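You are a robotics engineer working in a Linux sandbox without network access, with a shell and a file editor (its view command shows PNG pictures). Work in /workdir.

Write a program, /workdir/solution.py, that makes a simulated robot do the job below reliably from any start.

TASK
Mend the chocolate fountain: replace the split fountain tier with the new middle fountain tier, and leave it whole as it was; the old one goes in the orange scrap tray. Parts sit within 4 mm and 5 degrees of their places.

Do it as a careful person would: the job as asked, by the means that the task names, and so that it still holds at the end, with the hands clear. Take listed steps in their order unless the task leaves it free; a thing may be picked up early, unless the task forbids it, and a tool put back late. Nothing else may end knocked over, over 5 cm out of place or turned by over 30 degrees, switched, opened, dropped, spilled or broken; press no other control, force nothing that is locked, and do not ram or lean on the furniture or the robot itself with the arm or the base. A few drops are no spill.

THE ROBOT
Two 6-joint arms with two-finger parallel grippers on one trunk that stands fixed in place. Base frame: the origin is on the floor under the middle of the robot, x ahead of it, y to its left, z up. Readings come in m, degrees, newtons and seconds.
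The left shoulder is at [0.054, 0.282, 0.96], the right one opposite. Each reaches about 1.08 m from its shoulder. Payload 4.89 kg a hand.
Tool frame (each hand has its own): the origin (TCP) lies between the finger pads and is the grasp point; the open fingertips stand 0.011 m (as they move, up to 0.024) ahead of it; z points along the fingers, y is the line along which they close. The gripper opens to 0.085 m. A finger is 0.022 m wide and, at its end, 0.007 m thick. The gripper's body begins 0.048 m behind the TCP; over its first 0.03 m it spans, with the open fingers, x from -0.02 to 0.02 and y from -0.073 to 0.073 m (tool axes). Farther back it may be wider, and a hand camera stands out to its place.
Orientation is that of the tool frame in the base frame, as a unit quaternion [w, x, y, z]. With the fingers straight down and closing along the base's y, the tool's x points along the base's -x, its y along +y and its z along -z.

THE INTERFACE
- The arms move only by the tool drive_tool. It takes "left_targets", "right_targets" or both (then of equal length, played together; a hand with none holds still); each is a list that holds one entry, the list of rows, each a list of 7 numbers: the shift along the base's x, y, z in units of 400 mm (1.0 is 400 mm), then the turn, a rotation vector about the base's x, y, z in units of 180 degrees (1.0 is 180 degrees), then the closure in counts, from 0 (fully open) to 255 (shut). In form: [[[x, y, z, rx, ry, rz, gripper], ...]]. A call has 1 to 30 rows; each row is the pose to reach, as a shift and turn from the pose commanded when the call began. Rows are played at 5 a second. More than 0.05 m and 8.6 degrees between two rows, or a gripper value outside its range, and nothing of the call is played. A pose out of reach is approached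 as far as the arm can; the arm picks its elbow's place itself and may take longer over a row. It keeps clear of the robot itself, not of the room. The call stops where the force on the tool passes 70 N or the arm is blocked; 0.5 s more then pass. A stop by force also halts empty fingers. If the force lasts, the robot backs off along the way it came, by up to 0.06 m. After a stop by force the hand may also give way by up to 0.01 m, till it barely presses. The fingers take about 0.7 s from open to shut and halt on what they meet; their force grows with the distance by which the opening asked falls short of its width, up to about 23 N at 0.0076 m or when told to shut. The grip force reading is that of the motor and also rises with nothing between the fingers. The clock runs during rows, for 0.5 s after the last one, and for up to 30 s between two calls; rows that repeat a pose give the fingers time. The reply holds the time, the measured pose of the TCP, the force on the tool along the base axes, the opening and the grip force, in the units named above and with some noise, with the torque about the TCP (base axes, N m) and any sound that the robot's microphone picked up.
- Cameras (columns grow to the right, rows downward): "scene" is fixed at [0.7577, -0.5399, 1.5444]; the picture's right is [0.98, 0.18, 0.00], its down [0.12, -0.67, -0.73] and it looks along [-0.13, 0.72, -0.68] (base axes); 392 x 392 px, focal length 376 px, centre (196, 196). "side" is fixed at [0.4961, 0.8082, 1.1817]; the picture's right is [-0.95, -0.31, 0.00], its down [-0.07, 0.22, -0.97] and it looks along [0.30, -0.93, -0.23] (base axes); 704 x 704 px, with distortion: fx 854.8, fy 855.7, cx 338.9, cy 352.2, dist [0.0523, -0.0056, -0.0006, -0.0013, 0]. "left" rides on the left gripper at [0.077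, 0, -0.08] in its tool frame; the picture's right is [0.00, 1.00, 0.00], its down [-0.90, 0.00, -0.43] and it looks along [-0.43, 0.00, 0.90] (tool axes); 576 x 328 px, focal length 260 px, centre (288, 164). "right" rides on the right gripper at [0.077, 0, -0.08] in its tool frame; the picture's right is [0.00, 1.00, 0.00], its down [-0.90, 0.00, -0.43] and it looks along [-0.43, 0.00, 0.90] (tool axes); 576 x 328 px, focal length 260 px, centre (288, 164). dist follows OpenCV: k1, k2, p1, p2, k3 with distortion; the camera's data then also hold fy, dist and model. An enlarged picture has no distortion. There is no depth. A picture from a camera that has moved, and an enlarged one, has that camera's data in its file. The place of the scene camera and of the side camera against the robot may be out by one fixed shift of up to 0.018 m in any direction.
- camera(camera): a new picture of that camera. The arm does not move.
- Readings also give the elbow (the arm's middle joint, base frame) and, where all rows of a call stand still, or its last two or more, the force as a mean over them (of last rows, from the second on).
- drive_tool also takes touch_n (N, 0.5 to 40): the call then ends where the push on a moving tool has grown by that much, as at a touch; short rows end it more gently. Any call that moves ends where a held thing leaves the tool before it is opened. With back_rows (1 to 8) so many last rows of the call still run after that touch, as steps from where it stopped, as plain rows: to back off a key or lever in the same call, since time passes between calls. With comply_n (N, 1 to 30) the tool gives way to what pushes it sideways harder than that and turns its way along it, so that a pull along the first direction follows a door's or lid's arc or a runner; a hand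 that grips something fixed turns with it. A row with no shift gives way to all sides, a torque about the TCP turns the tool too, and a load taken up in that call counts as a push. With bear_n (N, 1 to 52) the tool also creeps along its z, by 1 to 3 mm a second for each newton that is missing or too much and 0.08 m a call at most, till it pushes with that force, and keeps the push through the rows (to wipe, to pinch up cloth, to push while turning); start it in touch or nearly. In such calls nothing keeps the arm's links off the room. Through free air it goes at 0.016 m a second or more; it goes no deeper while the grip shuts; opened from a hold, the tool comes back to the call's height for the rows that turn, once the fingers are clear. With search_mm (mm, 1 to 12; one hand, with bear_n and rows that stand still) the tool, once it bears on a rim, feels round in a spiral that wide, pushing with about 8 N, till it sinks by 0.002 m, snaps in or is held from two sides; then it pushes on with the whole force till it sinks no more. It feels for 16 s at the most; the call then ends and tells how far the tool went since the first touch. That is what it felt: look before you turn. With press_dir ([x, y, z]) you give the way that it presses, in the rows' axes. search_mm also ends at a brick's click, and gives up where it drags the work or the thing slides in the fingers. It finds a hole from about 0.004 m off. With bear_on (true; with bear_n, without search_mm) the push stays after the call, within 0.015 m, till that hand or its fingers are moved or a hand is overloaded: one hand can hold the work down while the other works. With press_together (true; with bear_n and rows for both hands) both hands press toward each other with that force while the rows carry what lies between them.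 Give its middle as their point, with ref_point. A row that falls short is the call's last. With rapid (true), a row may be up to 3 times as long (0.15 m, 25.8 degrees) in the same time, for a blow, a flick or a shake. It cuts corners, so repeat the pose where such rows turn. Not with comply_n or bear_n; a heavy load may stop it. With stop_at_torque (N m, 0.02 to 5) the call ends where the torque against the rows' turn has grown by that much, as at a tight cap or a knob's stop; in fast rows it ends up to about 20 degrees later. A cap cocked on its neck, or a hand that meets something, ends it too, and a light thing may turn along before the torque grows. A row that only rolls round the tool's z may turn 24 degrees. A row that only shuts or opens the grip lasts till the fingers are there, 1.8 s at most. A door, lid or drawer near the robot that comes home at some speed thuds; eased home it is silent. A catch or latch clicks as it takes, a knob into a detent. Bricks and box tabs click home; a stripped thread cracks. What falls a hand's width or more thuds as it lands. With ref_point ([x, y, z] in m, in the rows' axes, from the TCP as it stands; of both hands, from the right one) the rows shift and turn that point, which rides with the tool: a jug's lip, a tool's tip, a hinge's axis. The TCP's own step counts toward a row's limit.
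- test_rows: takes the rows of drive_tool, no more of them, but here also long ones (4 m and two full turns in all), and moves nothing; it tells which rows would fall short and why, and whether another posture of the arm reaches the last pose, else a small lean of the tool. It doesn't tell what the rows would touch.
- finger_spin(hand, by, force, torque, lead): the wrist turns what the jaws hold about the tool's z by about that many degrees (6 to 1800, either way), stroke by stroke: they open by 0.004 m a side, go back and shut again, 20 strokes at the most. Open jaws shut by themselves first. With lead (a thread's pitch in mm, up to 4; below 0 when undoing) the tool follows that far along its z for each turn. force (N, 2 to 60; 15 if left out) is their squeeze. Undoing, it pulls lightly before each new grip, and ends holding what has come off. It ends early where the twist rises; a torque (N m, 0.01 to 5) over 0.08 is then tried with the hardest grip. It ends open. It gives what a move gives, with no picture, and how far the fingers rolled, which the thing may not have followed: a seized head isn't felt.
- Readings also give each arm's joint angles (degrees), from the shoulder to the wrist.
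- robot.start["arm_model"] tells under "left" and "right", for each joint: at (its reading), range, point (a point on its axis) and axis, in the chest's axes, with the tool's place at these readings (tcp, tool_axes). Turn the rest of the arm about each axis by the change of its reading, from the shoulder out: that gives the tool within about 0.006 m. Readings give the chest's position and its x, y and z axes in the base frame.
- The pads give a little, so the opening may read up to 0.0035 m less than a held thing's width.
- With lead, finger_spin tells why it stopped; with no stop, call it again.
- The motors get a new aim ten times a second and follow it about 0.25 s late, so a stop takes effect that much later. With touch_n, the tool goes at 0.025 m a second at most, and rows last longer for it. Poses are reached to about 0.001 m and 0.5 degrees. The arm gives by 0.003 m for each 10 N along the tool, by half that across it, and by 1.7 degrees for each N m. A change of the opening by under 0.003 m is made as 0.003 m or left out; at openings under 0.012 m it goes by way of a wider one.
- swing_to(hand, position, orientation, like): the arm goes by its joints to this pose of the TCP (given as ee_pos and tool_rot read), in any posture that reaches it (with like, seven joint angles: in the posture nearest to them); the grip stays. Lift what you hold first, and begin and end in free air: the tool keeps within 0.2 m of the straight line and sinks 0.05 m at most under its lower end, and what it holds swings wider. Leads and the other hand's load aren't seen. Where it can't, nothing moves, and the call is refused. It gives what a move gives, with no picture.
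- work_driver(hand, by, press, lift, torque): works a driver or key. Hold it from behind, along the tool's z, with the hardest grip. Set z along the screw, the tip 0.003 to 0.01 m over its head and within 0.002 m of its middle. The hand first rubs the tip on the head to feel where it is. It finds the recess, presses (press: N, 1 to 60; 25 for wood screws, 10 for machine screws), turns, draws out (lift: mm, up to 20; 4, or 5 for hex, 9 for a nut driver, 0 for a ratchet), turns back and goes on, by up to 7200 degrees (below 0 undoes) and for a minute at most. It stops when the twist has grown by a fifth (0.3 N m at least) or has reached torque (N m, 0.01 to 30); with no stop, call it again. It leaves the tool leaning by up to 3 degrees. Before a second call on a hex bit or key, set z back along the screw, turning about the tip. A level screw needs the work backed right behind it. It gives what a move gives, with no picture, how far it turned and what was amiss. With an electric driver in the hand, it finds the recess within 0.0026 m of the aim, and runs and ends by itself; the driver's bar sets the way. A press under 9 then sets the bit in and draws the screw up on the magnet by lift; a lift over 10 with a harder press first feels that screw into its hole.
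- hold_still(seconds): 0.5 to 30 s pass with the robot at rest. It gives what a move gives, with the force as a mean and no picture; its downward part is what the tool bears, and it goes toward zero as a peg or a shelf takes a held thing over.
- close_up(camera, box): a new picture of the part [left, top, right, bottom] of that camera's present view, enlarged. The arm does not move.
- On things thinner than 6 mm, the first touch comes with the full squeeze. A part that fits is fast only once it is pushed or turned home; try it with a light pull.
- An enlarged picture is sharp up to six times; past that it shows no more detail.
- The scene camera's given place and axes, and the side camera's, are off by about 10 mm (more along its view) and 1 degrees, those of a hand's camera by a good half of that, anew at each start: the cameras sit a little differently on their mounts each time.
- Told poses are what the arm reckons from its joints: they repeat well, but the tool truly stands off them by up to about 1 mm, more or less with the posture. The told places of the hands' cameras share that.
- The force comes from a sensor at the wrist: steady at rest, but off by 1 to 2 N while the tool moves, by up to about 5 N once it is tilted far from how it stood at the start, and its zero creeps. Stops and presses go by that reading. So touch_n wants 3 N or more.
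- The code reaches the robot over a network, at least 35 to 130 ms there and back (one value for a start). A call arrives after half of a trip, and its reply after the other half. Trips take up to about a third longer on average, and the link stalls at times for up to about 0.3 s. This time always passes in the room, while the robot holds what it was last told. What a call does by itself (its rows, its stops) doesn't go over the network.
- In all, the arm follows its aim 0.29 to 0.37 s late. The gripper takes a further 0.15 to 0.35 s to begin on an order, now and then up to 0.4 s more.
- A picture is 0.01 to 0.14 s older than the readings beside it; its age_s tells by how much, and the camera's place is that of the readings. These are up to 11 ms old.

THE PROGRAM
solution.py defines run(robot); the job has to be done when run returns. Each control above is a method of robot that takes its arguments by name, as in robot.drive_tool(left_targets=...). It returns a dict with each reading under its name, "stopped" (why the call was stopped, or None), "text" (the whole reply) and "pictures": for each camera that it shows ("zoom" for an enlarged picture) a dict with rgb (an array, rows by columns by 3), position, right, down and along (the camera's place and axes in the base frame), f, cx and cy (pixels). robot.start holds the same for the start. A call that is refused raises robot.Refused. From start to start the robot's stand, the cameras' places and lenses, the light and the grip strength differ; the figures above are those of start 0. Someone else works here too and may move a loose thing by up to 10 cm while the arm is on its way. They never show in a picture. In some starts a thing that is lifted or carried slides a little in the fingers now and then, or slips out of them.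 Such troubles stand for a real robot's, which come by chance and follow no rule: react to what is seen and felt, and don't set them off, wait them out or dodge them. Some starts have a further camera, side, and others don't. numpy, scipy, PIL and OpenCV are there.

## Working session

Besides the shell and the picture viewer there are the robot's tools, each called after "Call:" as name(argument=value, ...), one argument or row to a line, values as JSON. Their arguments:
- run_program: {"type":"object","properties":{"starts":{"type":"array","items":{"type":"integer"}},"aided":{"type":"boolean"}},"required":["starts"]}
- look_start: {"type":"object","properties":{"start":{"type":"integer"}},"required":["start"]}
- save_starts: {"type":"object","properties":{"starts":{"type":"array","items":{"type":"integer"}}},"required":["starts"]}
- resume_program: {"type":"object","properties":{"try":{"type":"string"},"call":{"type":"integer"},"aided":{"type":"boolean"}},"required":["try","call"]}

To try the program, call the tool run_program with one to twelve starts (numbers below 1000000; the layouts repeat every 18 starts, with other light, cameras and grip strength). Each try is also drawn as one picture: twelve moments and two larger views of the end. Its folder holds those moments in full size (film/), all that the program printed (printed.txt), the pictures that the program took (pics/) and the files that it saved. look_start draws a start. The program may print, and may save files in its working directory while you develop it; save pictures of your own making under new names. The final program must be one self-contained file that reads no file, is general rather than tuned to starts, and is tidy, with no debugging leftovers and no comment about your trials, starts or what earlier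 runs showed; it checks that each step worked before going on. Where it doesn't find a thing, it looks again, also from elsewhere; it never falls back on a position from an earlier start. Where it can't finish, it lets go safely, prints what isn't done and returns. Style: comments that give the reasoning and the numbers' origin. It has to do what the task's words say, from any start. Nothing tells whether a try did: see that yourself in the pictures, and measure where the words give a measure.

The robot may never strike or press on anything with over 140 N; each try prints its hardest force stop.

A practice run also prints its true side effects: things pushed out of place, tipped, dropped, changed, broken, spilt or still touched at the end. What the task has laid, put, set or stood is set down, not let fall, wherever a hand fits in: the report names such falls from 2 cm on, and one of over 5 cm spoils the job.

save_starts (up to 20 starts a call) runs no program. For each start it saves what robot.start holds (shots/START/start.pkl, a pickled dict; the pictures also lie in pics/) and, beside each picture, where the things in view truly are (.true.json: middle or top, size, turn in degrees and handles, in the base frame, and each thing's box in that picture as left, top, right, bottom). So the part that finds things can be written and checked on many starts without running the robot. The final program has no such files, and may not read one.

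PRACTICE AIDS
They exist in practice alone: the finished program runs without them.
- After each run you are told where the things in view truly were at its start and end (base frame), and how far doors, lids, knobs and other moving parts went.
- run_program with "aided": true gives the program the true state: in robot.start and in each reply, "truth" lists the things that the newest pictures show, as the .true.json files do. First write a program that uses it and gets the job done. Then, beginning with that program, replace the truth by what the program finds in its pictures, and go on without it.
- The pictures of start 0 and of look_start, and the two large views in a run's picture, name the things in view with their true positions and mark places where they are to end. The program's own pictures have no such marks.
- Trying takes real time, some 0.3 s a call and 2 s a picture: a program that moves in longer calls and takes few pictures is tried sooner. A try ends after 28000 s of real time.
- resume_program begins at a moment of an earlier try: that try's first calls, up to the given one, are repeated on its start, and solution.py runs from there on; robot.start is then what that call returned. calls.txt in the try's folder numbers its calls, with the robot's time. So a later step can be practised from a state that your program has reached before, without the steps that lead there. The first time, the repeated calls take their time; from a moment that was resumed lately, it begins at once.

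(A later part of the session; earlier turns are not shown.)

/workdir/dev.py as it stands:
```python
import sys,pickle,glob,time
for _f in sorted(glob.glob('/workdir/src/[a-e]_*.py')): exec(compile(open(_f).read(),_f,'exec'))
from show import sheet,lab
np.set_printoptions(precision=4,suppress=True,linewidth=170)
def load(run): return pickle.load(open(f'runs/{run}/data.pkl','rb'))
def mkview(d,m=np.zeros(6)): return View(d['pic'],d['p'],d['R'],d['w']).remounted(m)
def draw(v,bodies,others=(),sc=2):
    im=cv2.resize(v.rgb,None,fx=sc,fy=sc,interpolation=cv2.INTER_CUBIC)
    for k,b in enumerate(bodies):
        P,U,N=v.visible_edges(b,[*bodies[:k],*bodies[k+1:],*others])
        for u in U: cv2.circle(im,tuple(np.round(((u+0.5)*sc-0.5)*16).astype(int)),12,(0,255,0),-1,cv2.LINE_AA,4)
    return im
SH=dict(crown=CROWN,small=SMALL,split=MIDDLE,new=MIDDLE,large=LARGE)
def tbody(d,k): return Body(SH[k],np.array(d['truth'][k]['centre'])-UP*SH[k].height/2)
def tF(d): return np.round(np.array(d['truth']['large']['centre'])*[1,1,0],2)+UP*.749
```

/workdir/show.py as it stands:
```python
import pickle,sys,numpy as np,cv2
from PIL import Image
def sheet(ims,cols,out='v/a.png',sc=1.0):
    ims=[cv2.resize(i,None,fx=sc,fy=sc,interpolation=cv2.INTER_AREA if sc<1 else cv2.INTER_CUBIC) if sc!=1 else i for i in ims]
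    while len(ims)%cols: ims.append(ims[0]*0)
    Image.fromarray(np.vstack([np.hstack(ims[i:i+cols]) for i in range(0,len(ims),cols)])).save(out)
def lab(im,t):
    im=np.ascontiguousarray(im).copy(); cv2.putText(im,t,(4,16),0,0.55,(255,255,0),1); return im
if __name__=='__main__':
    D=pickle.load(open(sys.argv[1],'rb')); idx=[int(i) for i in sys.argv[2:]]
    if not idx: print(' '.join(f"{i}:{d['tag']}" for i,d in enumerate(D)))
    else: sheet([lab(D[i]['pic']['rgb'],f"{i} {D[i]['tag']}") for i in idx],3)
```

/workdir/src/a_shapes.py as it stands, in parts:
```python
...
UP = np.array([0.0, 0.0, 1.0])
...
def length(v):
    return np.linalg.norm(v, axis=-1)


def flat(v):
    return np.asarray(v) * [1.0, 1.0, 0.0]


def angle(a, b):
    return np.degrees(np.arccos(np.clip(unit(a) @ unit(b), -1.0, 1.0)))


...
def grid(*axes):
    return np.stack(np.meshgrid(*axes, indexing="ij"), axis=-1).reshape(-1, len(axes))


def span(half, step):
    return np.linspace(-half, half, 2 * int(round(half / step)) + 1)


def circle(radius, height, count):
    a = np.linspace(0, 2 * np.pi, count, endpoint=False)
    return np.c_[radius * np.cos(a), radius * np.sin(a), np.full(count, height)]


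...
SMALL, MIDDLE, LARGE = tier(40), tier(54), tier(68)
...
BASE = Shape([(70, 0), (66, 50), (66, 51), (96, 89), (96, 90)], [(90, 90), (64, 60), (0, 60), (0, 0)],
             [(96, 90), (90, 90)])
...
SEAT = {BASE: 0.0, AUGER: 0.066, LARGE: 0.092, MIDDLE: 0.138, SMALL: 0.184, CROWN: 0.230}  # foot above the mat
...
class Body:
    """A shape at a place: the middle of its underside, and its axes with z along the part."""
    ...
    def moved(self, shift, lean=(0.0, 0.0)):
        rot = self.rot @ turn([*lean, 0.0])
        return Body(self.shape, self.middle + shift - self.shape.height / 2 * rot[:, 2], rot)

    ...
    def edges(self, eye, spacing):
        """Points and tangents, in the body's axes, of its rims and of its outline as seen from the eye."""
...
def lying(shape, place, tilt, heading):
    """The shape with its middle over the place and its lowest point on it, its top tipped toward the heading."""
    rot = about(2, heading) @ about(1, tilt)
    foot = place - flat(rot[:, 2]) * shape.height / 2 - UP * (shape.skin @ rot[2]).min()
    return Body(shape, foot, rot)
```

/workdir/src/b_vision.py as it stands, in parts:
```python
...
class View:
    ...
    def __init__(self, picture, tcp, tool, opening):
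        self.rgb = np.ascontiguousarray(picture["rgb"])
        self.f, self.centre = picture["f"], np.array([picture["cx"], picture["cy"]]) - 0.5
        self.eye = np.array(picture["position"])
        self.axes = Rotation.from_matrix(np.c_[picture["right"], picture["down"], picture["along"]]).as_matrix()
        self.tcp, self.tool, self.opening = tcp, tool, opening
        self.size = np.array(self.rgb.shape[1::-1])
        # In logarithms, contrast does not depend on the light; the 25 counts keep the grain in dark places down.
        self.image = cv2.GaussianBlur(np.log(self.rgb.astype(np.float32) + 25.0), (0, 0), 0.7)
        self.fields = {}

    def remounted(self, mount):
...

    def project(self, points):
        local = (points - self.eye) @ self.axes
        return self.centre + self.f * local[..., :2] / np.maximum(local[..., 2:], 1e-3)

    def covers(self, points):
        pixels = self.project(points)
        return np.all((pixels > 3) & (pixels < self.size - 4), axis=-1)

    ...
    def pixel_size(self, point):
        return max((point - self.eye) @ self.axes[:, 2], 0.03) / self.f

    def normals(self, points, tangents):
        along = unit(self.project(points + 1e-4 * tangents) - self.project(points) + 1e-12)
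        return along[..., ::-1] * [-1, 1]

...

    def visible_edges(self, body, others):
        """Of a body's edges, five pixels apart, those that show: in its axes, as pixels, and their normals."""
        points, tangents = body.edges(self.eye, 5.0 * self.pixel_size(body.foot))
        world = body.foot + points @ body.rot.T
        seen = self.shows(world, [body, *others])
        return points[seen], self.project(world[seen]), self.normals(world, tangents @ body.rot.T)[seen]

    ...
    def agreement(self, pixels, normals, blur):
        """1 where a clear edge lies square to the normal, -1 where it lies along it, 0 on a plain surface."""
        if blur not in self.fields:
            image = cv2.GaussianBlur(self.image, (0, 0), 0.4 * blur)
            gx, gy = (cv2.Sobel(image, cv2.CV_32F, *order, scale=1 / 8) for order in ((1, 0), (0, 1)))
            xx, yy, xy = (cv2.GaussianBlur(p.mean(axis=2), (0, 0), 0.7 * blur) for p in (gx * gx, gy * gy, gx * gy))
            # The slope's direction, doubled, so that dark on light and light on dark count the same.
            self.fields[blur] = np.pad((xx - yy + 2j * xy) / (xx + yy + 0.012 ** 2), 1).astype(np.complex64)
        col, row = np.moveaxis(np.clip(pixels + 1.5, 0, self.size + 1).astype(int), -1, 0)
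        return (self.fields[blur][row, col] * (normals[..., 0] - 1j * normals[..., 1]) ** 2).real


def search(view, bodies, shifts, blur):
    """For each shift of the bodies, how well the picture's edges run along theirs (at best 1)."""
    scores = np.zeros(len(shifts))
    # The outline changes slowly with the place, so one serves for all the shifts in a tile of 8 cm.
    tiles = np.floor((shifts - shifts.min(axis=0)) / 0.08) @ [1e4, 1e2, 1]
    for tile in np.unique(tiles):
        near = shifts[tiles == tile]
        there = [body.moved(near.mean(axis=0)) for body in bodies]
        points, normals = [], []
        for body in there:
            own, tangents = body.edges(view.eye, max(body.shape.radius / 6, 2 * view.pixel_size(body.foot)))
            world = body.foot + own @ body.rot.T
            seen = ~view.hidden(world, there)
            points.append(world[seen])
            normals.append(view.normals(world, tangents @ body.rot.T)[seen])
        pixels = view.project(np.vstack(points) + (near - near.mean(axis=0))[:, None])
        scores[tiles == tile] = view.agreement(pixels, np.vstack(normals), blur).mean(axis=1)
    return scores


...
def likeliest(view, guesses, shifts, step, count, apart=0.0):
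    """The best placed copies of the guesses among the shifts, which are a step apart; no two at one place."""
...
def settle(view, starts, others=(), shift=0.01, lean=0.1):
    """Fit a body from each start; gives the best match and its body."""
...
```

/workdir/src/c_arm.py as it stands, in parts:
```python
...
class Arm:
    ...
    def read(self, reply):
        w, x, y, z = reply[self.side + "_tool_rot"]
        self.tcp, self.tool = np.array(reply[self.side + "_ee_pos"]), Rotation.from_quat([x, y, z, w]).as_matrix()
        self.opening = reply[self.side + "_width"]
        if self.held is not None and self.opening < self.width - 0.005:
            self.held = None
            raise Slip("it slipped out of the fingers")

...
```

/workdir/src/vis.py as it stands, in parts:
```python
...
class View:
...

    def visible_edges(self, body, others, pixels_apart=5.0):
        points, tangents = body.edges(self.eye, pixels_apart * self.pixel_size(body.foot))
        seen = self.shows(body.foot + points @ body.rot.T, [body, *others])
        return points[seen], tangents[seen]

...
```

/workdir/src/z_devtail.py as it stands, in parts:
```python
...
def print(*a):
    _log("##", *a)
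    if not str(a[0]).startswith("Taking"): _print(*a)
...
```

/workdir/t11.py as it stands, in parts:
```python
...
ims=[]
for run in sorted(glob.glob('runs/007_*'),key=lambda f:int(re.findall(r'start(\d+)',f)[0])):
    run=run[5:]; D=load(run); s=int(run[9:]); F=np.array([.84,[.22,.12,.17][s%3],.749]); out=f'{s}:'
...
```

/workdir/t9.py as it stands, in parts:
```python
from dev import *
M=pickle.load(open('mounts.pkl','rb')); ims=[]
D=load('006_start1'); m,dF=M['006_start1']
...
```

View /workdir/v/a.png

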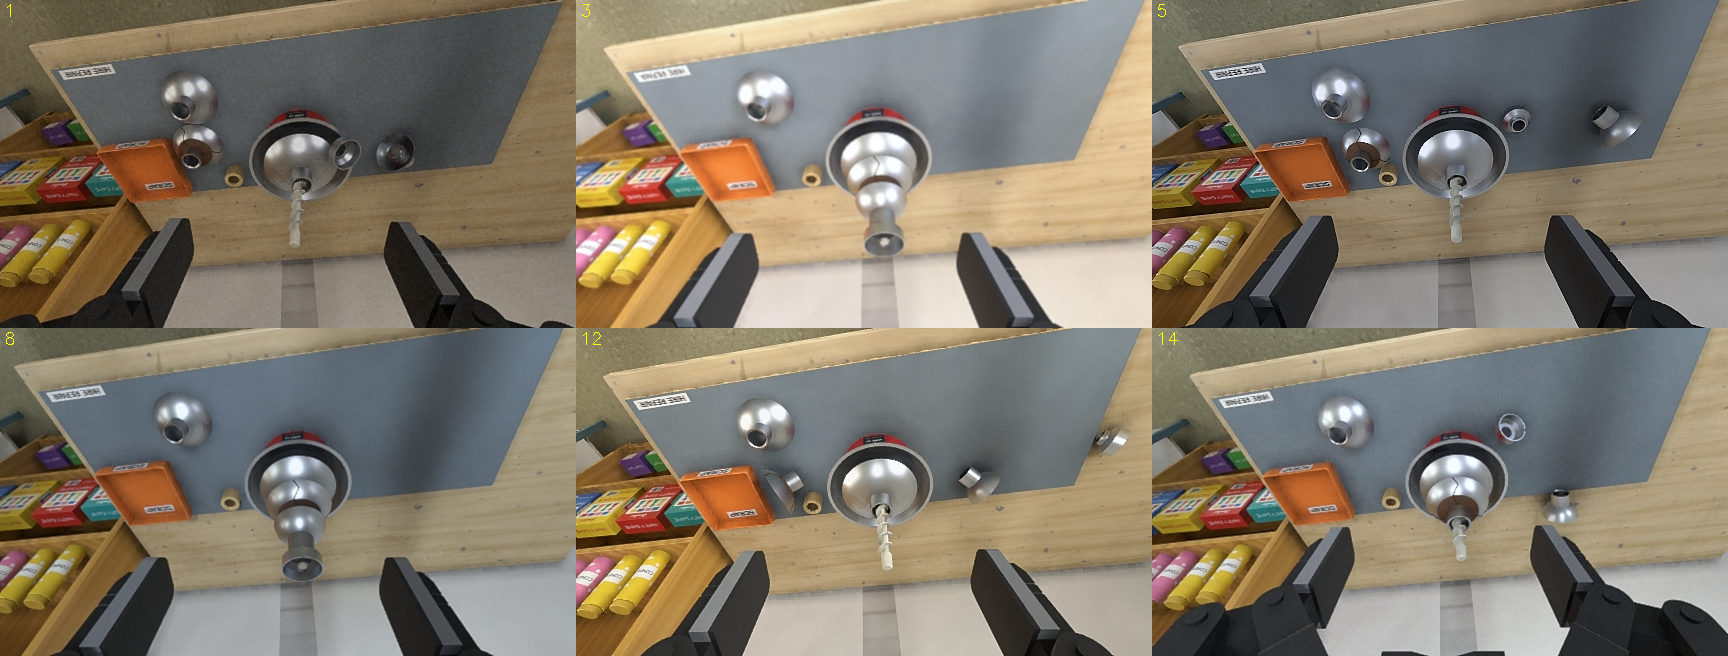

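```bash
cd /workdir && python3 - <<'EOF'
p='src/b_vision.py'; s=open(p).read()
s=s.replace('''    def project(self, points):''','''    def ignoring(self, bodies):
        """This view, but for a search without the edges that these bodies account for."""
        view = copy.copy(self)
        view.fields, view.heeded = {}, np.ones(self.image.shape[:2], np.uint8)
        for body in bodies:
            for col, row in self.visible_edges(body, bodies, 1.0)[1]:
                cv2.circle(view.heeded, (round(col), round(row)), 2, 0, -1)
        return view

    def project(self, points):''',1)
s=s.replace("        self.fields = {}\n","        self.fields, self.heeded = {}, 1\n",1)
s=s.replace('''    def visible_edges(self, body, others):
        """Of a body's edges, five pixels apart, those that show: in its axes, as pixels, and their normals."""
        points, tangents = body.edges(self.eye, 5.0 * self.pixel_size(body.foot))''','''    def visible_edges(self, body, others, pixels_apart=5.0):
        """The points on a body's edges that show: in its axes, as pixels, and their normals in the picture."""
        points, tangents = body.edges(self.eye, pixels_apart * self.pixel_size(body.foot))''')
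s=s.replace('''            gx, gy = (cv2.Sobel(image, cv2.CV_32F, *order, scale=1 / 8) for order in ((1, 0), (0, 1)))
            xx, yy, xy = (cv2.GaussianBlur(p.mean(axis=2), (0, 0), 0.7 * blur) for p in (gx * gx, gy * gy, gx * gy))''','''            gx, gy = (cv2.Sobel(image, cv2.CV_32F, *order, scale=1 / 8) for order in ((1, 0), (0, 1)))
            xx, yy, xy = (cv2.GaussianBlur(product.mean(axis=2) * self.heeded, (0, 0), 0.7 * blur)
                          for product in (gx * gx, gy * gy, gx * gy))''')
s=s.replace('''so one serves for all the shifts in a tile of 8 cm.
    tiles = np.floor((shifts - shifts.min(axis=0)) / 0.08) @ [1e4, 1e2, 1]''','''so one serves for all the shifts in a tile of 12 cm.
    tiles = np.floor((shifts - shifts.min(axis=0)) / 0.12) @ [1e4, 1e2, 1]''')
open(p,'w').write(s)
p='src/a_shapes.py'; s=open(p).read()
s=s.replace('''    return Body(shape, foot, rot)

''','''    return Body(shape, foot, rot)


def every_way(shape, place, step):
    """The shape lying on the place in all attitudes, about a step (degrees) apart."""
    return [lying(shape, place, tilt, heading) for tilt in np.linspace(0, 180, round(180 / step) + 1)
            for heading in np.linspace(0, 360, int(360 / step * np.sin(np.radians(tilt))) + 1, endpoint=False)]

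''',1)
open(p,'w').write(s)
EOF
cat > t12.py <<'EOF'
from dev import *
import re
M=pickle.load(open('mounts.pkl','rb'))
for run in sorted(glob.glob('runs/007_*'),key=lambda f:int(re.findall(r'start(\d+)',f)[0])):
    run=run[5:]; D=load(run); s=int(run[9:]); F=np.array([.84,[.22,.12,.17][s%3],.749]); out=f'{s}:'
    if f'006_start{s}' not in M: continue
    m,dF=M[f'006_start{s}']; F=F+dF
    for d in D:
        k=d['tag'][5:]; t=d['truth'][k]; C=np.array(t['centre'])+dF
        if length(flat(C-F))<.02: continue
        v=mkview(d,m); t0=time.time()
        known=[Body(BASE,F),Body(LARGE,F+UP*SEAT[LARGE])]+[tbody(d,j).moved(dF) for j in('crown','small','split','new') if j!=k and d['truth'][j]['tilt']==0]
        oth=[np.array(d['truth'][j]['centre']) for j in('crown','small','split','new') if j!=k]
        w=v.ignoring(known); P=grid(span(.36,.005),span(.6,.005),[0]); P[length(P)<.1]+=UP*.085
        P=P[v.covers(F+P+.02*UP)]
        for o in oth: P=P[(length(flat(F+P-o))>.05)|(P[:,2]>0)]
        G=every_way(SH[k],F,20); B=likeliest(w,G,P,.005,6,apart=.05); t1=time.time()
        out+=f"\n  {k} t{t['tilt']} {len(G)} {t1-t0:.0f}s "
        for b in B:
            sc=search(w,[b],np.zeros((1,3)),1.2)[0]; mm,r=settle(v,[b],known,shift=.004); hit=length(flat(b.middle-C))<.03
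            out+=f"{'*' if hit else ''}{sc:.2f}/{mm:.2f}"+(f"(t{angle(r.axis,UP):.0f} e{length(r.middle-C)*1e3:.0f})" if hit else f"@{(b.middle-F)[0]*100:.0f},{(b.middle-F)[1]*100:.0f}")+' '
    print(out)
EOF
python3 t12.py
```

```text
0:
  crown t0 108 17s *0.87/0.68(t17 e5) 0.70/0.00@26,-48 0.66/0.70@-20,-33 0.76/0.63@6,-16 0.68/0.80@-4,-56 0.74/0.00@34,31 
  small t0 108 14s *0.78/0.83(t2 e1) 0.70/0.00@35,-55 0.71/0.00@31,-50 0.62/0.61@4,-44 0.51/0.00@24,-48 0.50/0.59@-4,-52 
  split t123 108 13s 0.78/0.00@28,-48 0.75/0.00@33,-53 0.70/0.00@34,30 0.49/0.00@29,-57 0.52/0.57@-4,-50 0.64/0.48@9,-57 
1:
  crown t40 108 15s 0.62/0.72@-20,-33 0.65/0.73@-4,-48 0.65/0.00@35,30 0.69/0.77@-4,-58 0.57/0.00@31,28 0.66/0.59@10,-57 
  small t111 108 12s 0.64/0.00@33,-48 0.65/0.56@3,18 0.60/0.58@8,-60 0.42/0.51@-4,-47 0.58/0.60@8,-46 0.60/0.00@29,-45 
  split t0 108 12s 0.73/0.00@30,-46 *0.69/0.78(t1 e1) 0.68/0.00@36,31 0.63/0.00@36,-52 0.61/0.64@8,-59 0.51/0.70@-4,-50 
2:
  crown t0 108 15s *0.82/0.67(t19 e4) 0.67/0.70@-5,-55 0.60/0.69@-20,-33 0.65/0.66@-4,-49 0.62/0.66@-4,-33 0.71/0.43@6,-15 
  small t0 108 12s *0.77/0.70(t2 e2) 0.61/0.00@36,-48 0.61/0.62@8,-60 0.60/0.57@5,-45 0.46/0.63@-4,-52 0.43/0.49@-4,-47 
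  split t122 108 12s *0.80/0.84(t143 e24) 0.64/0.00@35,-48 0.54/0.68@-5,-50 0.66/0.66@8,-56 0.56/0.35@21,-60 0.44/0.27@17,-48 
3:
4:
  crown t39 108 16s *0.82/0.81(t39 e4) 0.76/0.63@6,-16 0.74/0.80@5,10 0.61/0.71@-20,-34 0.64/0.75@-4,-48 0.58/0.38@29,-51 
  small t111 108 12s 0.67/0.00@34,-50 0.66/0.75@5,-44 0.69/0.66@3,10 0.52/0.40@28,-48 0.60/0.56@8,-60 0.62/0.55@-9,-46 
  split t123 108 12s 0.60/0.00@28,-49 0.69/0.00@34,-51 0.63/0.69@8,-60 0.50/0.65@-4,-50 0.46/0.08@29,-54 0.62/0.53@1,-30 
6:
  crown t0 108 16s 0.78/0.00@31,29 0.75/0.00@34,33 0.74/0.00@34,-54 0.67/0.72@-4,-53 0.60/0.00@30,-50 0.67/0.70@-4,-46 
  small t110 108 12s 0.67/0.00@31,-50 *0.62/0.40(t120 e3) 0.63/0.00@34,-53 0.65/0.00@26,-45 0.43/0.46@-3,-47 0.60/0.55@9,-60 
  split t32 108 12s 0.75/0.00@29,-46 0.72/0.00@33,31 0.67/0.00@33,-50 0.66/0.30@3,-31 0.54/0.67@-4,-51 0.55/0.00@28,28 
```

```bash
cd /workdir && cat build.sh && wc -l src/*.py && cat src/a_shapes.py
```

```text
#!/bin/bash
# ./build.sh [extra dev files]; without arguments builds the final program
cd /workdir && cat src/[a-e]_*.py "$@" > solution.py && python3 -m py_compile solution.py && wc -l solution.py
  213 src/a_shapes.py
  288 src/b_vision.py
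  157 src/c_arm.py
  456 src/d_job.py
   14 src/shapes.py
  247 src/vis.py
   49 src/z_devtail.py
 1424 total
"""Mend the chocolate fountain with one arm and its hand camera.

The crown and the small tier are set aside, the split tier goes in the scrap tray, and the new tier, the small
tier and the crown go back down over the auger, which stays in.  All parts are round, so each is found by fitting
its outline to the edges in a picture.  Every next step is chosen from where the parts were last seen, so a part
that slips or is moved is looked for and taken again.  Lengths are in metres unless a comment says otherwise.
"""
import copy
import itertools

import cv2
import numpy as np
from scipy.ndimage import maximum_filter1d
from scipy.optimize import least_squares
from scipy.spatial.transform import Rotation, Slerp

UP = np.array([0.0, 0.0, 1.0])


class Setback(Exception):
    """A step did not work, but may when it is tried afresh."""


class Slip(Setback):
    """The part has left the fingers."""


class DeadEnd(Exception):
    """The job cannot be taken any further."""


# ---------------------------------------------------------------- geometry

def unit(v):
    return v / np.linalg.norm(v, axis=-1, keepdims=True)


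def length(v):
    return np.linalg.norm(v, axis=-1)


def flat(v):
    return np.asarray(v) * [1.0, 1.0, 0.0]


def angle(a, b):
    return np.degrees(np.arccos(np.clip(unit(a) @ unit(b), -1.0, 1.0)))


def turn(rotvec):
    return Rotation.from_rotvec(rotvec).as_matrix()


def about(axis, degrees):
    """Rotation about x, y or z (0, 1, 2); an array of angles gives an array of rotations."""
    return turn(np.multiply.outer(np.radians(degrees), np.eye(3)[axis]))


def attitude(tilt, heading=0.0, roll=0.0):
    """Tool axes with the fingers tilted from straight down toward the heading, the camera below at no roll."""
    return about(2, heading) @ about(1, 180.0 - tilt) @ about(2, roll)


def grid(*axes):
    return np.stack(np.meshgrid(*axes, indexing="ij"), axis=-1).reshape(-1, len(axes))


def span(half, step):
    return np.linspace(-half, half, 2 * int(round(half / step)) + 1)


def circle(radius, height, count):
    a = np.linspace(0, 2 * np.pi, count, endpoint=False)
    return np.c_[radius * np.cos(a), radius * np.sin(a), np.full(count, height)]


class Shape:
    """A round part, given as (radius, height) points in mm: up its outside, down its inside, and its sharp rims."""

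    FINE, COARSE, BORDER = 0.00025, 0.001, 0.1  # cells of the two tables; the border exceeds any sphere of the hand

    def __init__(self, outside, inside, rims=()):
        self.outside, self.rims = np.array(outside) / 1000.0, np.array(rims) / 1000.0
        self.radius, self.height = self.outside.max(axis=0)
        self.skin = np.vstack([circle(r, z, 12) for r, z in self.outside])
        section = np.array(outside + inside) / 1000.0
        # Worn thinner by one cell, so that a point on the surface does not hide itself.
        self.solid = cv2.erode(self.fill(section, self.FINE, 2 * self.FINE), np.ones((3, 3), np.uint8)) > 0
        air = 1 - self.fill(section, self.COARSE, self.BORDER)
        self.distances = cv2.distanceTransform(air, cv2.DIST_L2, 5) * self.COARSE

    @staticmethod
    def fill(section, cell, border):
        corners = (section + [0, border]) / cell
        table = np.zeros(np.ceil(corners.max(axis=0)[::-1] + border / cell + 1).astype(int), np.uint8)
        return cv2.fillPoly(table, [np.round(corners).astype(np.int32)], 1)


def tier(rim):
    dome = [(19 + share * (rim - 19), z) for share, z in ((1, 0), (0.8, 11), (0.45, 22), (0, 28))]
    return Shape(dome + [(19, 54)], [(16.7, 54), (15, 52.4), (15, 20), (12, 8), (12, 0)],
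                 [(rim, 0), (19, 28), (19, 54), (15, 52.4)])


# The sizes of this make of fountain, measured in close pictures.  A tier is a dome with a neck on top; the spigot
# under each part sinks 8 mm into the neck below, so the parts follow each other at 46 mm.
SMALL, MIDDLE, LARGE = tier(40), tier(54), tier(68)
CROWN = Shape([(13.2, 0), (14, 1.5), (14, 8), (18.6, 8), (27, 16), (27, 32)],
              [(25.3, 32), (25.3, 17), (12, 9), (12, 0)], [(13.2, 0), (27, 16), (27, 32), (25.3, 32)])
BASE = Shape([(70, 0), (66, 50), (66, 51), (96, 89), (96, 90)], [(90, 90), (64, 60), (0, 60), (0, 0)],
             [(96, 90), (90, 90)])
AUGER = Shape([(10.5, 0), (10.5, 170), (7, 171), (7, 192)], [(0, 192), (0, 0)])
KNOB = Shape([(7, 0), (7, 19), (5.5, 21)], [(0, 21), (0, 0)], [(5.5, 21)])  # the smooth top end of the auger
SEAT = {BASE: 0.0, AUGER: 0.066, LARGE: 0.092, MIDDLE: 0.138, SMALL: 0.184, CROWN: 0.230}  # foot above the mat
AUGER_TOP = SEAT[AUGER] + AUGER.height


class Body:
    """A shape at a place: the middle of its underside, and its axes with z along the part."""

    def __init__(self, shape, foot, rot=np.eye(3)):
        self.shape, self.foot, self.rot = shape, np.array(foot, float), rot
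        self.axis = rot[:, 2]
        self.middle = self.at(shape.height / 2)

    def at(self, height):
        return self.foot + height * self.axis

    def moved(self, shift, lean=(0.0, 0.0)):
        rot = self.rot @ turn([*lean, 0.0])
        return Body(self.shape, self.middle + shift - self.shape.height / 2 * rot[:, 2], rot)

    def carried(self, place, axes):
        """This body, given in a frame with that origin and those axes, as seen from outside that frame."""
        return Body(self.shape, place + axes @ self.foot, axes @ self.rot)

    def seen_from(self, place, axes):
        return self.carried(-axes.T @ place, axes.T)

    def look_up(self, table, cell, border, points):
        local = (points - self.foot) @ self.rot / cell
        row = np.clip(local[..., 2] + border / cell + 0.5, 0, table.shape[0] - 1)
        col = np.minimum(np.hypot(local[..., 0], local[..., 1]) + 0.5, table.shape[1] - 1)
        return table[row.astype(int), col.astype(int)]

    def contains(self, points):
        return self.look_up(self.shape.solid, Shape.FINE, 2 * Shape.FINE, points)

    def distance(self, points):
        return self.look_up(self.shape.distances, Shape.COARSE, Shape.BORDER, points)

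    def edges(self, eye, spacing):
        """Points and tangents, in the body's axes, of its rims and of its outline as seen from the eye."""
        points = [circle(r, z, max(16, int(2 * np.pi * r / spacing))) for r, z in self.shape.rims]
        tangents = [unit(np.cross(UP, rim)) for rim in points]
        ex, ey, ez = (eye - self.foot) @ self.rot
        for (r0, z0), (r1, z1) in zip(self.shape.outside, self.shape.outside[1:]):
            if z1 - z0 < 0.002:
                continue
            # A cone's outline lies where its normal is square to the line of sight.
            cosine = (r0 + (r1 - r0) * (ez - z0) / (z1 - z0)) / max(np.hypot(ex, ey), 1e-6)
            if abs(cosine) > 0.95:
                continue
            count = max(1, int(np.hypot(r1 - r0, z1 - z0) / spacing))
            along = (np.arange(count)[:, None] + 0.5) / count
            for a in np.arctan2(ey, ex) + np.array([1, -1]) * np.arccos(cosine):
                start = np.array([r0 * np.cos(a), r0 * np.sin(a), z0])
                end = np.array([r1 * np.cos(a), r1 * np.sin(a), z1])
                points.append(start + along * (end - start))
                tangents.append(np.tile(unit(end - start), (count, 1)))
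        return np.vstack(points), np.vstack(tangents)


class Tray:
    """The square scrap tray: the middle of its underside and its turn in degrees."""

    HALF, WALL, FLOOR, HEIGHT = 0.075, 0.003, 0.004, 0.028  # measured in close pictures

    def __init__(self, foot, yaw):
        self.foot, self.yaw, self.rot = foot, yaw, about(2, yaw)

    def inset(self, points):
        """How far the points lie inside the outer wall, seen from above."""
        return self.HALF - np.abs(((points - self.foot) @ self.rot)[..., :2]).max(axis=-1)

    def distance(self, points):
        above = np.maximum(points[..., 2] - self.foot[2] - self.HEIGHT, 0.0)
        return np.hypot(self.inset(points) - self.WALL / 2, above) - self.WALL / 2

    def holds(self, body):
        """Whether the body lies within the walls and down on the floor."""
        skin = body.foot + body.shape.skin @ body.rot.T
        return self.inset(skin).min() > 0.0 and skin[:, 2].min() < self.foot[2] + self.FLOOR + 0.006


def fountain(foot, rot=np.eye(3)):
    """The whole fountain as it is seen from outside."""
    return [Body(shape, foot + SEAT[shape] * rot[:, 2], rot) for shape in (BASE, LARGE, MIDDLE, SMALL, CROWN)]


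def lying(shape, place, tilt, heading):
    """The shape with its middle over the place and its lowest point on it, its top tipped toward the heading."""
    rot = about(2, heading) @ about(1, tilt)
    foot = place - flat(rot[:, 2]) * shape.height / 2 - UP * (shape.skin @ rot[2]).min()
    return Body(shape, foot, rot)


def every_way(shape, place, step):
    """The shape lying on the place in all attitudes, about a step (degrees) apart."""
    return [lying(shape, place, tilt, heading) for tilt in np.linspace(0, 180, round(180 / step) + 1)
            for heading in np.linspace(0, 360, int(360 / step * np.sin(np.radians(tilt))) + 1, endpoint=False)]
```

```bash
cd /workdir && cat src/b_vision.py
```

```text
# ---------------------------------------------------------------- seeing

# A body in its true place matches by 0.55 to 0.95, since some edges are always too faint; a wrong one by under 0.45.
SEEN, CLEAR = 0.5, 0.7


class View:
    """A picture of the hand camera, with the pose and the opening of that hand."""

    def __init__(self, picture, tcp, tool, opening):
        self.rgb = np.ascontiguousarray(picture["rgb"])
        self.f, self.centre = picture["f"], np.array([picture["cx"], picture["cy"]]) - 0.5
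        self.eye = np.array(picture["position"])
        self.axes = Rotation.from_matrix(np.c_[picture["right"], picture["down"], picture["along"]]).as_matrix()
        self.tcp, self.tool, self.opening = tcp, tool, opening
        self.size = np.array(self.rgb.shape[1::-1])
        # In logarithms, contrast does not depend on the light; the 25 counts keep the grain in dark places down.
        self.image = cv2.GaussianBlur(np.log(self.rgb.astype(np.float32) + 25.0), (0, 0), 0.7)
        self.fields, self.heeded = {}, 1

    def remounted(self, mount):
        """This view with the camera corrected by a shift and a rotation vector, both in the camera's axes."""
        view = copy.copy(self)
        view.eye, view.axes = self.eye + self.axes @ mount[:3], self.axes @ turn(mount[3:])
        return view

    def ignoring(self, bodies):
        """This view, but for a search without the edges that these bodies account for."""
        view = copy.copy(self)
        view.fields, view.heeded = {}, np.ones(self.image.shape[:2], np.uint8)
        for body in bodies:
            for col, row in self.visible_edges(body, bodies, 1.0)[1]:
                cv2.circle(view.heeded, (round(col), round(row)), 2, 0, -1)
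        return view

    def project(self, points):
        local = (points - self.eye) @ self.axes
        return self.centre + self.f * local[..., :2] / np.maximum(local[..., 2:], 1e-3)

    def covers(self, points):
        pixels = self.project(points)
        return np.all((pixels > 3) & (pixels < self.size - 4), axis=-1)

    def sample(self, image, points, offset=0.0):
        col, row = np.moveaxis(np.clip(self.project(points) + offset + 0.5, 0, self.size - 1).astype(int), -1, 0)
        return image[row, col]

    def pixel_size(self, point):
        return max((point - self.eye) @ self.axes[:, 2], 0.03) / self.f

    def normals(self, points, tangents):
        along = unit(self.project(points + 1e-4 * tangents) - self.project(points) + 1e-12)
        return along[..., ::-1] * [-1, 1]

    def hidden(self, points, bodies):
        """Which points have one of the bodies between them and the camera."""
        steps = np.r_[np.arange(0.001, 0.02, 0.001), np.arange(0.02, 0.06, 0.002), np.arange(0.06, 0.3, 0.005)]
        rays = unit(self.eye - points)
        hidden = np.zeros(len(points), bool)
        for body in bodies:
            near = length(np.cross(body.middle - points, rays)) < np.hypot(body.shape.radius, body.shape.height / 2)
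            hidden[near] |= np.any(body.contains(points[near, None] + steps[:, None] * rays[near, None]), axis=1)
        return hidden

    def shows(self, points, bodies=()):
        """Which points are in the picture and behind neither a finger nor one of the bodies."""
        distance = length(points - self.eye)[:, None]
        steps = np.minimum(np.arange(0.05, 0.14, 0.004), distance - 0.002)  # the fingers' range from the camera
        passed = self.eye + (steps / distance)[..., None] * (points - self.eye)[:, None]
        x, y, z = np.moveaxis((passed - self.tcp) @ self.tool, -1, 0)
        beyond = np.abs(y) - self.opening / 2
        pad = (np.abs(x) < 0.013) & (beyond > -0.001) & (beyond < 0.016) & (z < 0.025)
        link = (np.abs(x) < 0.021) & (beyond > -0.008) & (z < -0.022)
        return self.covers(points) & ~np.any(pad | link, axis=1) & ~self.hidden(points, bodies)

    def visible_edges(self, body, others, pixels_apart=5.0):
        """The points on a body's edges that show: in its axes, as pixels, and their normals in the picture."""
        points, tangents = body.edges(self.eye, pixels_apart * self.pixel_size(body.foot))
        world = body.foot + points @ body.rot.T
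        seen = self.shows(world, [body, *others])
        return points[seen], self.project(world[seen]), self.normals(world, tangents @ body.rot.T)[seen]

    def nearest_edges(self, pixels, normals, reach):
        """The offset along each normal to the likeliest edge within reach (pixels), and a weight for it (0 to 1)."""
        offsets = np.arange(-reach - 1.5, reach + 1.51, 0.5)
        across = pixels[:, None] + offsets[:, None] * normals[:, None]
        sideways = normals[:, None, ::-1] * [1, -1]
        profile = sum(cv2.remap(self.image, (across + k * sideways).astype(np.float32), None, cv2.INTER_CUBIC,
                                borderMode=cv2.BORDER_REPLICATE) for k in (-1.5, 0.0, 1.5)) / 3
        slope = np.sqrt(np.mean((profile[:, 2:] - profile[:, :-2]) ** 2, axis=2))
        before, here, after = slope[:, :-2], slope[:, 1:-1], slope[:, 2:]
        place = offsets[2:-2] + 0.25 * (before - after) / np.minimum(before - 2 * here + after, -1e-9)
        weight = ((here >= before) & (here > after)) * here ** 2 / (here ** 2 + 0.03 ** 2)  # 3 % a pixel is faint
        best = np.arange(len(pixels)), np.argmax(weight * np.exp(-(offsets[2:-2] / reach) ** 2), axis=1)
        return np.clip(place[best], -reach - 1, reach + 1), weight[best]

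    def agreement(self, pixels, normals, blur):
        """1 where a clear edge lies square to the normal, -1 where it lies along it, 0 on a plain surface."""
        if blur not in self.fields:
            image = cv2.GaussianBlur(self.image, (0, 0), 0.4 * blur)
            gx, gy = (cv2.Sobel(image, cv2.CV_32F, *order, scale=1 / 8) for order in ((1, 0), (0, 1)))
            xx, yy, xy = (cv2.GaussianBlur(product.mean(axis=2) * self.heeded, (0, 0), 0.7 * blur)
                          for product in (gx * gx, gy * gy, gx * gy))
            # The slope's direction, doubled, so that dark on light and light on dark count the same.
            self.fields[blur] = np.pad((xx - yy + 2j * xy) / (xx + yy + 0.012 ** 2), 1).astype(np.complex64)
        col, row = np.moveaxis(np.clip(pixels + 1.5, 0, self.size + 1).astype(int), -1, 0)
        return (self.fields[blur][row, col] * (normals[..., 0] - 1j * normals[..., 1]) ** 2).real


def search(view, bodies, shifts, blur):
    """For each shift of the bodies, how well the picture's edges run along theirs (at best 1)."""
    scores = np.zeros(len(shifts))
    # The outline changes slowly with the place, so one serves for all the shifts in a tile of 12 cm.
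    tiles = np.floor((shifts - shifts.min(axis=0)) / 0.12) @ [1e4, 1e2, 1]
    for tile in np.unique(tiles):
        near = shifts[tiles == tile]
        there = [body.moved(near.mean(axis=0)) for body in bodies]
        points, normals = [], []
        for body in there:
            own, tangents = body.edges(view.eye, max(body.shape.radius / 6, 2 * view.pixel_size(body.foot)))
            world = body.foot + own @ body.rot.T
            seen = ~view.hidden(world, there)
            points.append(world[seen])
            normals.append(view.normals(world, tangents @ body.rot.T)[seen])
        pixels = view.project(np.vstack(points) + (near - near.mean(axis=0))[:, None])
        scores[tiles == tile] = view.agreement(pixels, np.vstack(normals), blur).mean(axis=1)
    return scores


def fit(scene, spread, others=(), reaches=(6, 4, 3, 2, 2, 1.5)):
    """The x for which scene(x), views and bodies, has edge on edge; spread tells how far from zero x may be."""
    x, prior = np.zeros(len(spread)), 1 / np.array(spread) ** 2
    for reach in reaches:
        views, bodies = scene(x)
        nudged = [scene(x + step) for step in 1e-5 * np.eye(len(x))]
        rows = []
        for (i, view), (k, body) in itertools.product(enumerate(views), enumerate(bodies)):
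            points, pixels, normals = view.visible_edges(body, [*bodies[:k], *bodies[k + 1:], *others])
            if len(points):
                moves = [v[i].project(b[k].foot + points @ b[k].rot.T) - pixels for v, b in nudged]
                rows.append(np.vstack([*view.nearest_edges(pixels, normals, reach),
                                       np.sum(moves * normals, axis=2) / 1e-5]))
        if not rows:
            break
        offset, weight, *slopes = np.hstack(rows)
        slopes, change = np.array(slopes), np.zeros(len(x))
        for scale in reach * np.array([1.0, 0.5, 0.3, 0.2]):  # edges that don't agree count less in each round
            trusted = slopes * 5 * weight / reach ** 2 / (1 + ((offset - change @ slopes) / scale) ** 2) ** 2
            change = np.linalg.solve(trusted @ slopes.T + np.diag(prior), trusted @ offset - prior * x)
        x += change
    return x


def match(view, body, others=()):
    """The share of the body's visible edges that the picture bears out within about a pixel."""
    points, pixels, normals = view.visible_edges(body, others)
    if len(points) < 12:
        return 0.0
    offset, weight = view.nearest_edges(pixels, normals, 1.5)
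    return float(np.mean(weight * np.exp(-(offset / 1.2) ** 2) * (view.agreement(pixels, normals, 1.0) > 0.1)))


def likeliest(view, guesses, shifts, step, count, apart=0.0):
    """The best placed copies of the guesses among the shifts, which are a step apart; no two at one place."""
    blur = np.clip(np.round(step / view.pixel_size(guesses[0].middle + shifts.mean(axis=0))) / 2, 1.2, 4.0)
    scores = np.array([search(view, [guess], shifts, blur) for guess in guesses])
    found = []
    for _ in range(count):
        guess, shift = np.unravel_index(scores.argmax(), scores.shape)
        found.append(guesses[guess].moved(shifts[shift]))
        scores[:, length(shifts - shifts[shift]) < max(apart, 2.5 * step)] = -1.0
    return found


def settle(view, starts, others=(), shift=0.01, lean=0.1):
    """Fit a body from each start; gives the best match and its body."""
    fitted = []
    for start in starts:
        x = fit(lambda x: ([view], [start.moved(x[:3], x[3:])]), [shift] * 3 + [lean] * 2, others)
        body = start.moved(x[:3], x[3:])
        fitted.append((match(view, body, others), body))
    return max(fitted, key=lambda pair: pair[0])


def track(view, body, others=()):
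    """The match and the body as the view shows it, within 1 cm and 10 degrees of where it was thought to be."""
    near = grid(*[span(0.01, 0.002)] * 3)
    score, best = settle(view, [body, *likeliest(view, [body], near, 0.002, 1)], others)
    if score < CLEAR:
        leaning = [body.moved(0.0, lean) for lean in np.radians(grid(span(8, 4), span(8, 4)))]
        score, best = settle(view, [best, *likeliest(view, leaning, near, 0.002, 3)], others)
    return score, best


def spot_fountain(view):
    """The rough foot of the fountain, anywhere in reach on a table of any usual height; None if it isn't seen."""
    red, green, blue = np.moveaxis(view.rgb.astype(float), 2, 0)
    reddish = (red > 2.0 * green) & (red > 1.8 * blue) & (green < blue + 0.15 * red) & (red > 40)
    feet = grid(np.arange(0.5, 1.1, 0.005), np.arange(-0.7, 0.7, 0.005), np.arange(0.6, 0.95, 0.02))
    fronts = feet + BASE.outside[0, 0] * unit(flat(view.eye - feet))  # where the red base would show under the bowl
    feet = feet[view.covers(fronts) & (view.sample(cv2.dilate(reddish.astype(np.uint8), np.ones((15, 27))), fronts) > 0)]
    if len(feet) == 0:
        return None
    scores = search(view, fountain(np.zeros(3)), feet, 1.5)
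    if scores.max() < 0.5:  # the fountain gives about 0.75, other things up to 0.4
        return None
    foot = feet[scores.argmax()]
    return foot + fit(lambda x: ([view], fountain(foot + x)), [0.02] * 3, reaches=(3, 3, 2, 2, 1.5))


def measure_fountain(view, foot):
    """The fountain's middle tier in the axes of a camera that may be off its told place."""
    # Such a camera sees the fountain shifted, mostly across the picture, and leaning a little.
    feet = foot + grid(span(0.04, 0.002), span(0.04, 0.002), span(0.012, 0.012)) @ view.axes.T
    start = feet[search(view, fountain(np.zeros(3)), feet, 2.5).argmax()] + UP * SEAT[MIDDLE]

    def scene(x):
        rot = turn([*x[3:], 0.0])
        return [view], fountain(start + x[:3] - SEAT[MIDDLE] * rot[:, 2], rot)

    bodies = scene(fit(scene, [0.02] * 5, reaches=(8, 6, 4, 3, 2, 2, 1.5)))[1]
    return bodies[2].seen_from(view.eye, view.axes)


def calibrate(views, foot):
    """The correction of the camera's mount, and the fountain's foot, on which views from all round agree."""
    measured = [measure_fountain(view, foot) for view in views]
    spread = np.array([0.006] * 3 + [0.012] * 3 + [0.05] * 3)  # the hand cameras are off by 6 mm and 0.7 degrees

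    def scene(x):
        return [view.remounted(x[:6]) for view in views], fountain(foot + x[6:])

    def misfit(x):
        errors = [x / spread]
        for view, body in zip(scene(x)[0], measured):
            body = body.carried(view.eye, view.axes)  # one view is good to 0.5 mm and 0.1 degrees
            errors += [(body.foot - foot - x[6:] - UP * SEAT[MIDDLE]) / 0.0005, (body.axis - UP) / 0.002]
        return np.concatenate(errors)

    rough = least_squares(misfit, np.zeros(9), x_scale=0.01).x
    x = rough + fit(lambda x: scene(rough + x), spread, reaches=(3, 2, 2, 1.5))
    return x[:6], foot + x[6:]


def find_tray(view, places, yaws):
    """The tray whose outline best parts orange from other colours, and that contrast."""
    red, green, blue = np.moveaxis(view.image, 2, 0)
    orange = np.minimum(red - green, green - blue)  # about 0.5 on the tray, 0.15 on wood, 0 on red or grey
    along = span(0.9 * Tray.HALF, 0.012)
    wall = np.c_[np.full_like(along, Tray.HALF), along, np.zeros_like(along)]
    scores = np.zeros((len(yaws), len(places)))
    for row, yaw in zip(scores, yaws):
        for rot in about(2, yaw + np.arange(0, 360, 90)):
            # The outline is the foot of a wall that faces the camera, and the rim of any other.
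            facing = (view.eye - places) @ rot[:, 0] > Tray.HALF
            outline = (places + np.outer(~facing, UP * Tray.HEIGHT))[:, None] + wall @ rot.T
            outward = 2.5 * view.normals(outline[:, len(wall) // 2, None], rot[:, 1])  # in pixels
            contrast = view.sample(orange, outline, -outward) - view.sample(orange, outline, outward)
            row += (contrast * view.covers(outline)).mean(axis=1) / 4
    yaw, place = np.unravel_index(scores.argmax(), scores.shape)
    return scores.max(), Tray(places[place], yaws[yaw])


def stain(view, body, others=()):
    """How much browner a middle tier is round its neck than lower down; the split one is stained there."""
    warmth = view.image[..., 0] - view.image[..., 2]
    tints = []
    for radius, height in ((0.027, 0.0255), (0.043, 0.015)):  # just above the dome, in and outside the stain
        ring = body.foot + circle(radius, height, 48) @ body.rot.T
        ring = ring[view.shows(ring, [body, *others])]
        if len(ring) < 6:
            return None
        tints.append(np.percentile(view.sample(warmth, ring), 25))  # the steel mirrors red things here and there
    return tints[0] - tints[1]


def mat_room(view, foot, places):
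    """For a grid of places on the mat's level, how far the plain mat reaches round each."""
    colours = view.sample(cv2.GaussianBlur(view.image, (0, 0), 1.0), places)
    beside = view.shows(foot + circle(0.15, 0.0, 60), fountain(foot))
    mat = np.median(view.sample(view.image, foot + circle(0.15, 0.0, 60)[beside]), axis=0)
    offset = colours - mat
    # Shade changes the brightness by up to a half, but hardly the hue.
    plain = view.covers(places) & (np.ptp(offset, axis=-1) < 0.13) & (np.abs(offset.mean(axis=-1)) < 0.4)
    cell = length(places[0, 1] - places[0, 0])
    return cv2.distanceTransform(np.pad(plain, 1).astype(np.uint8), cv2.DIST_L2, 5)[1:-1, 1:-1] * cell
```

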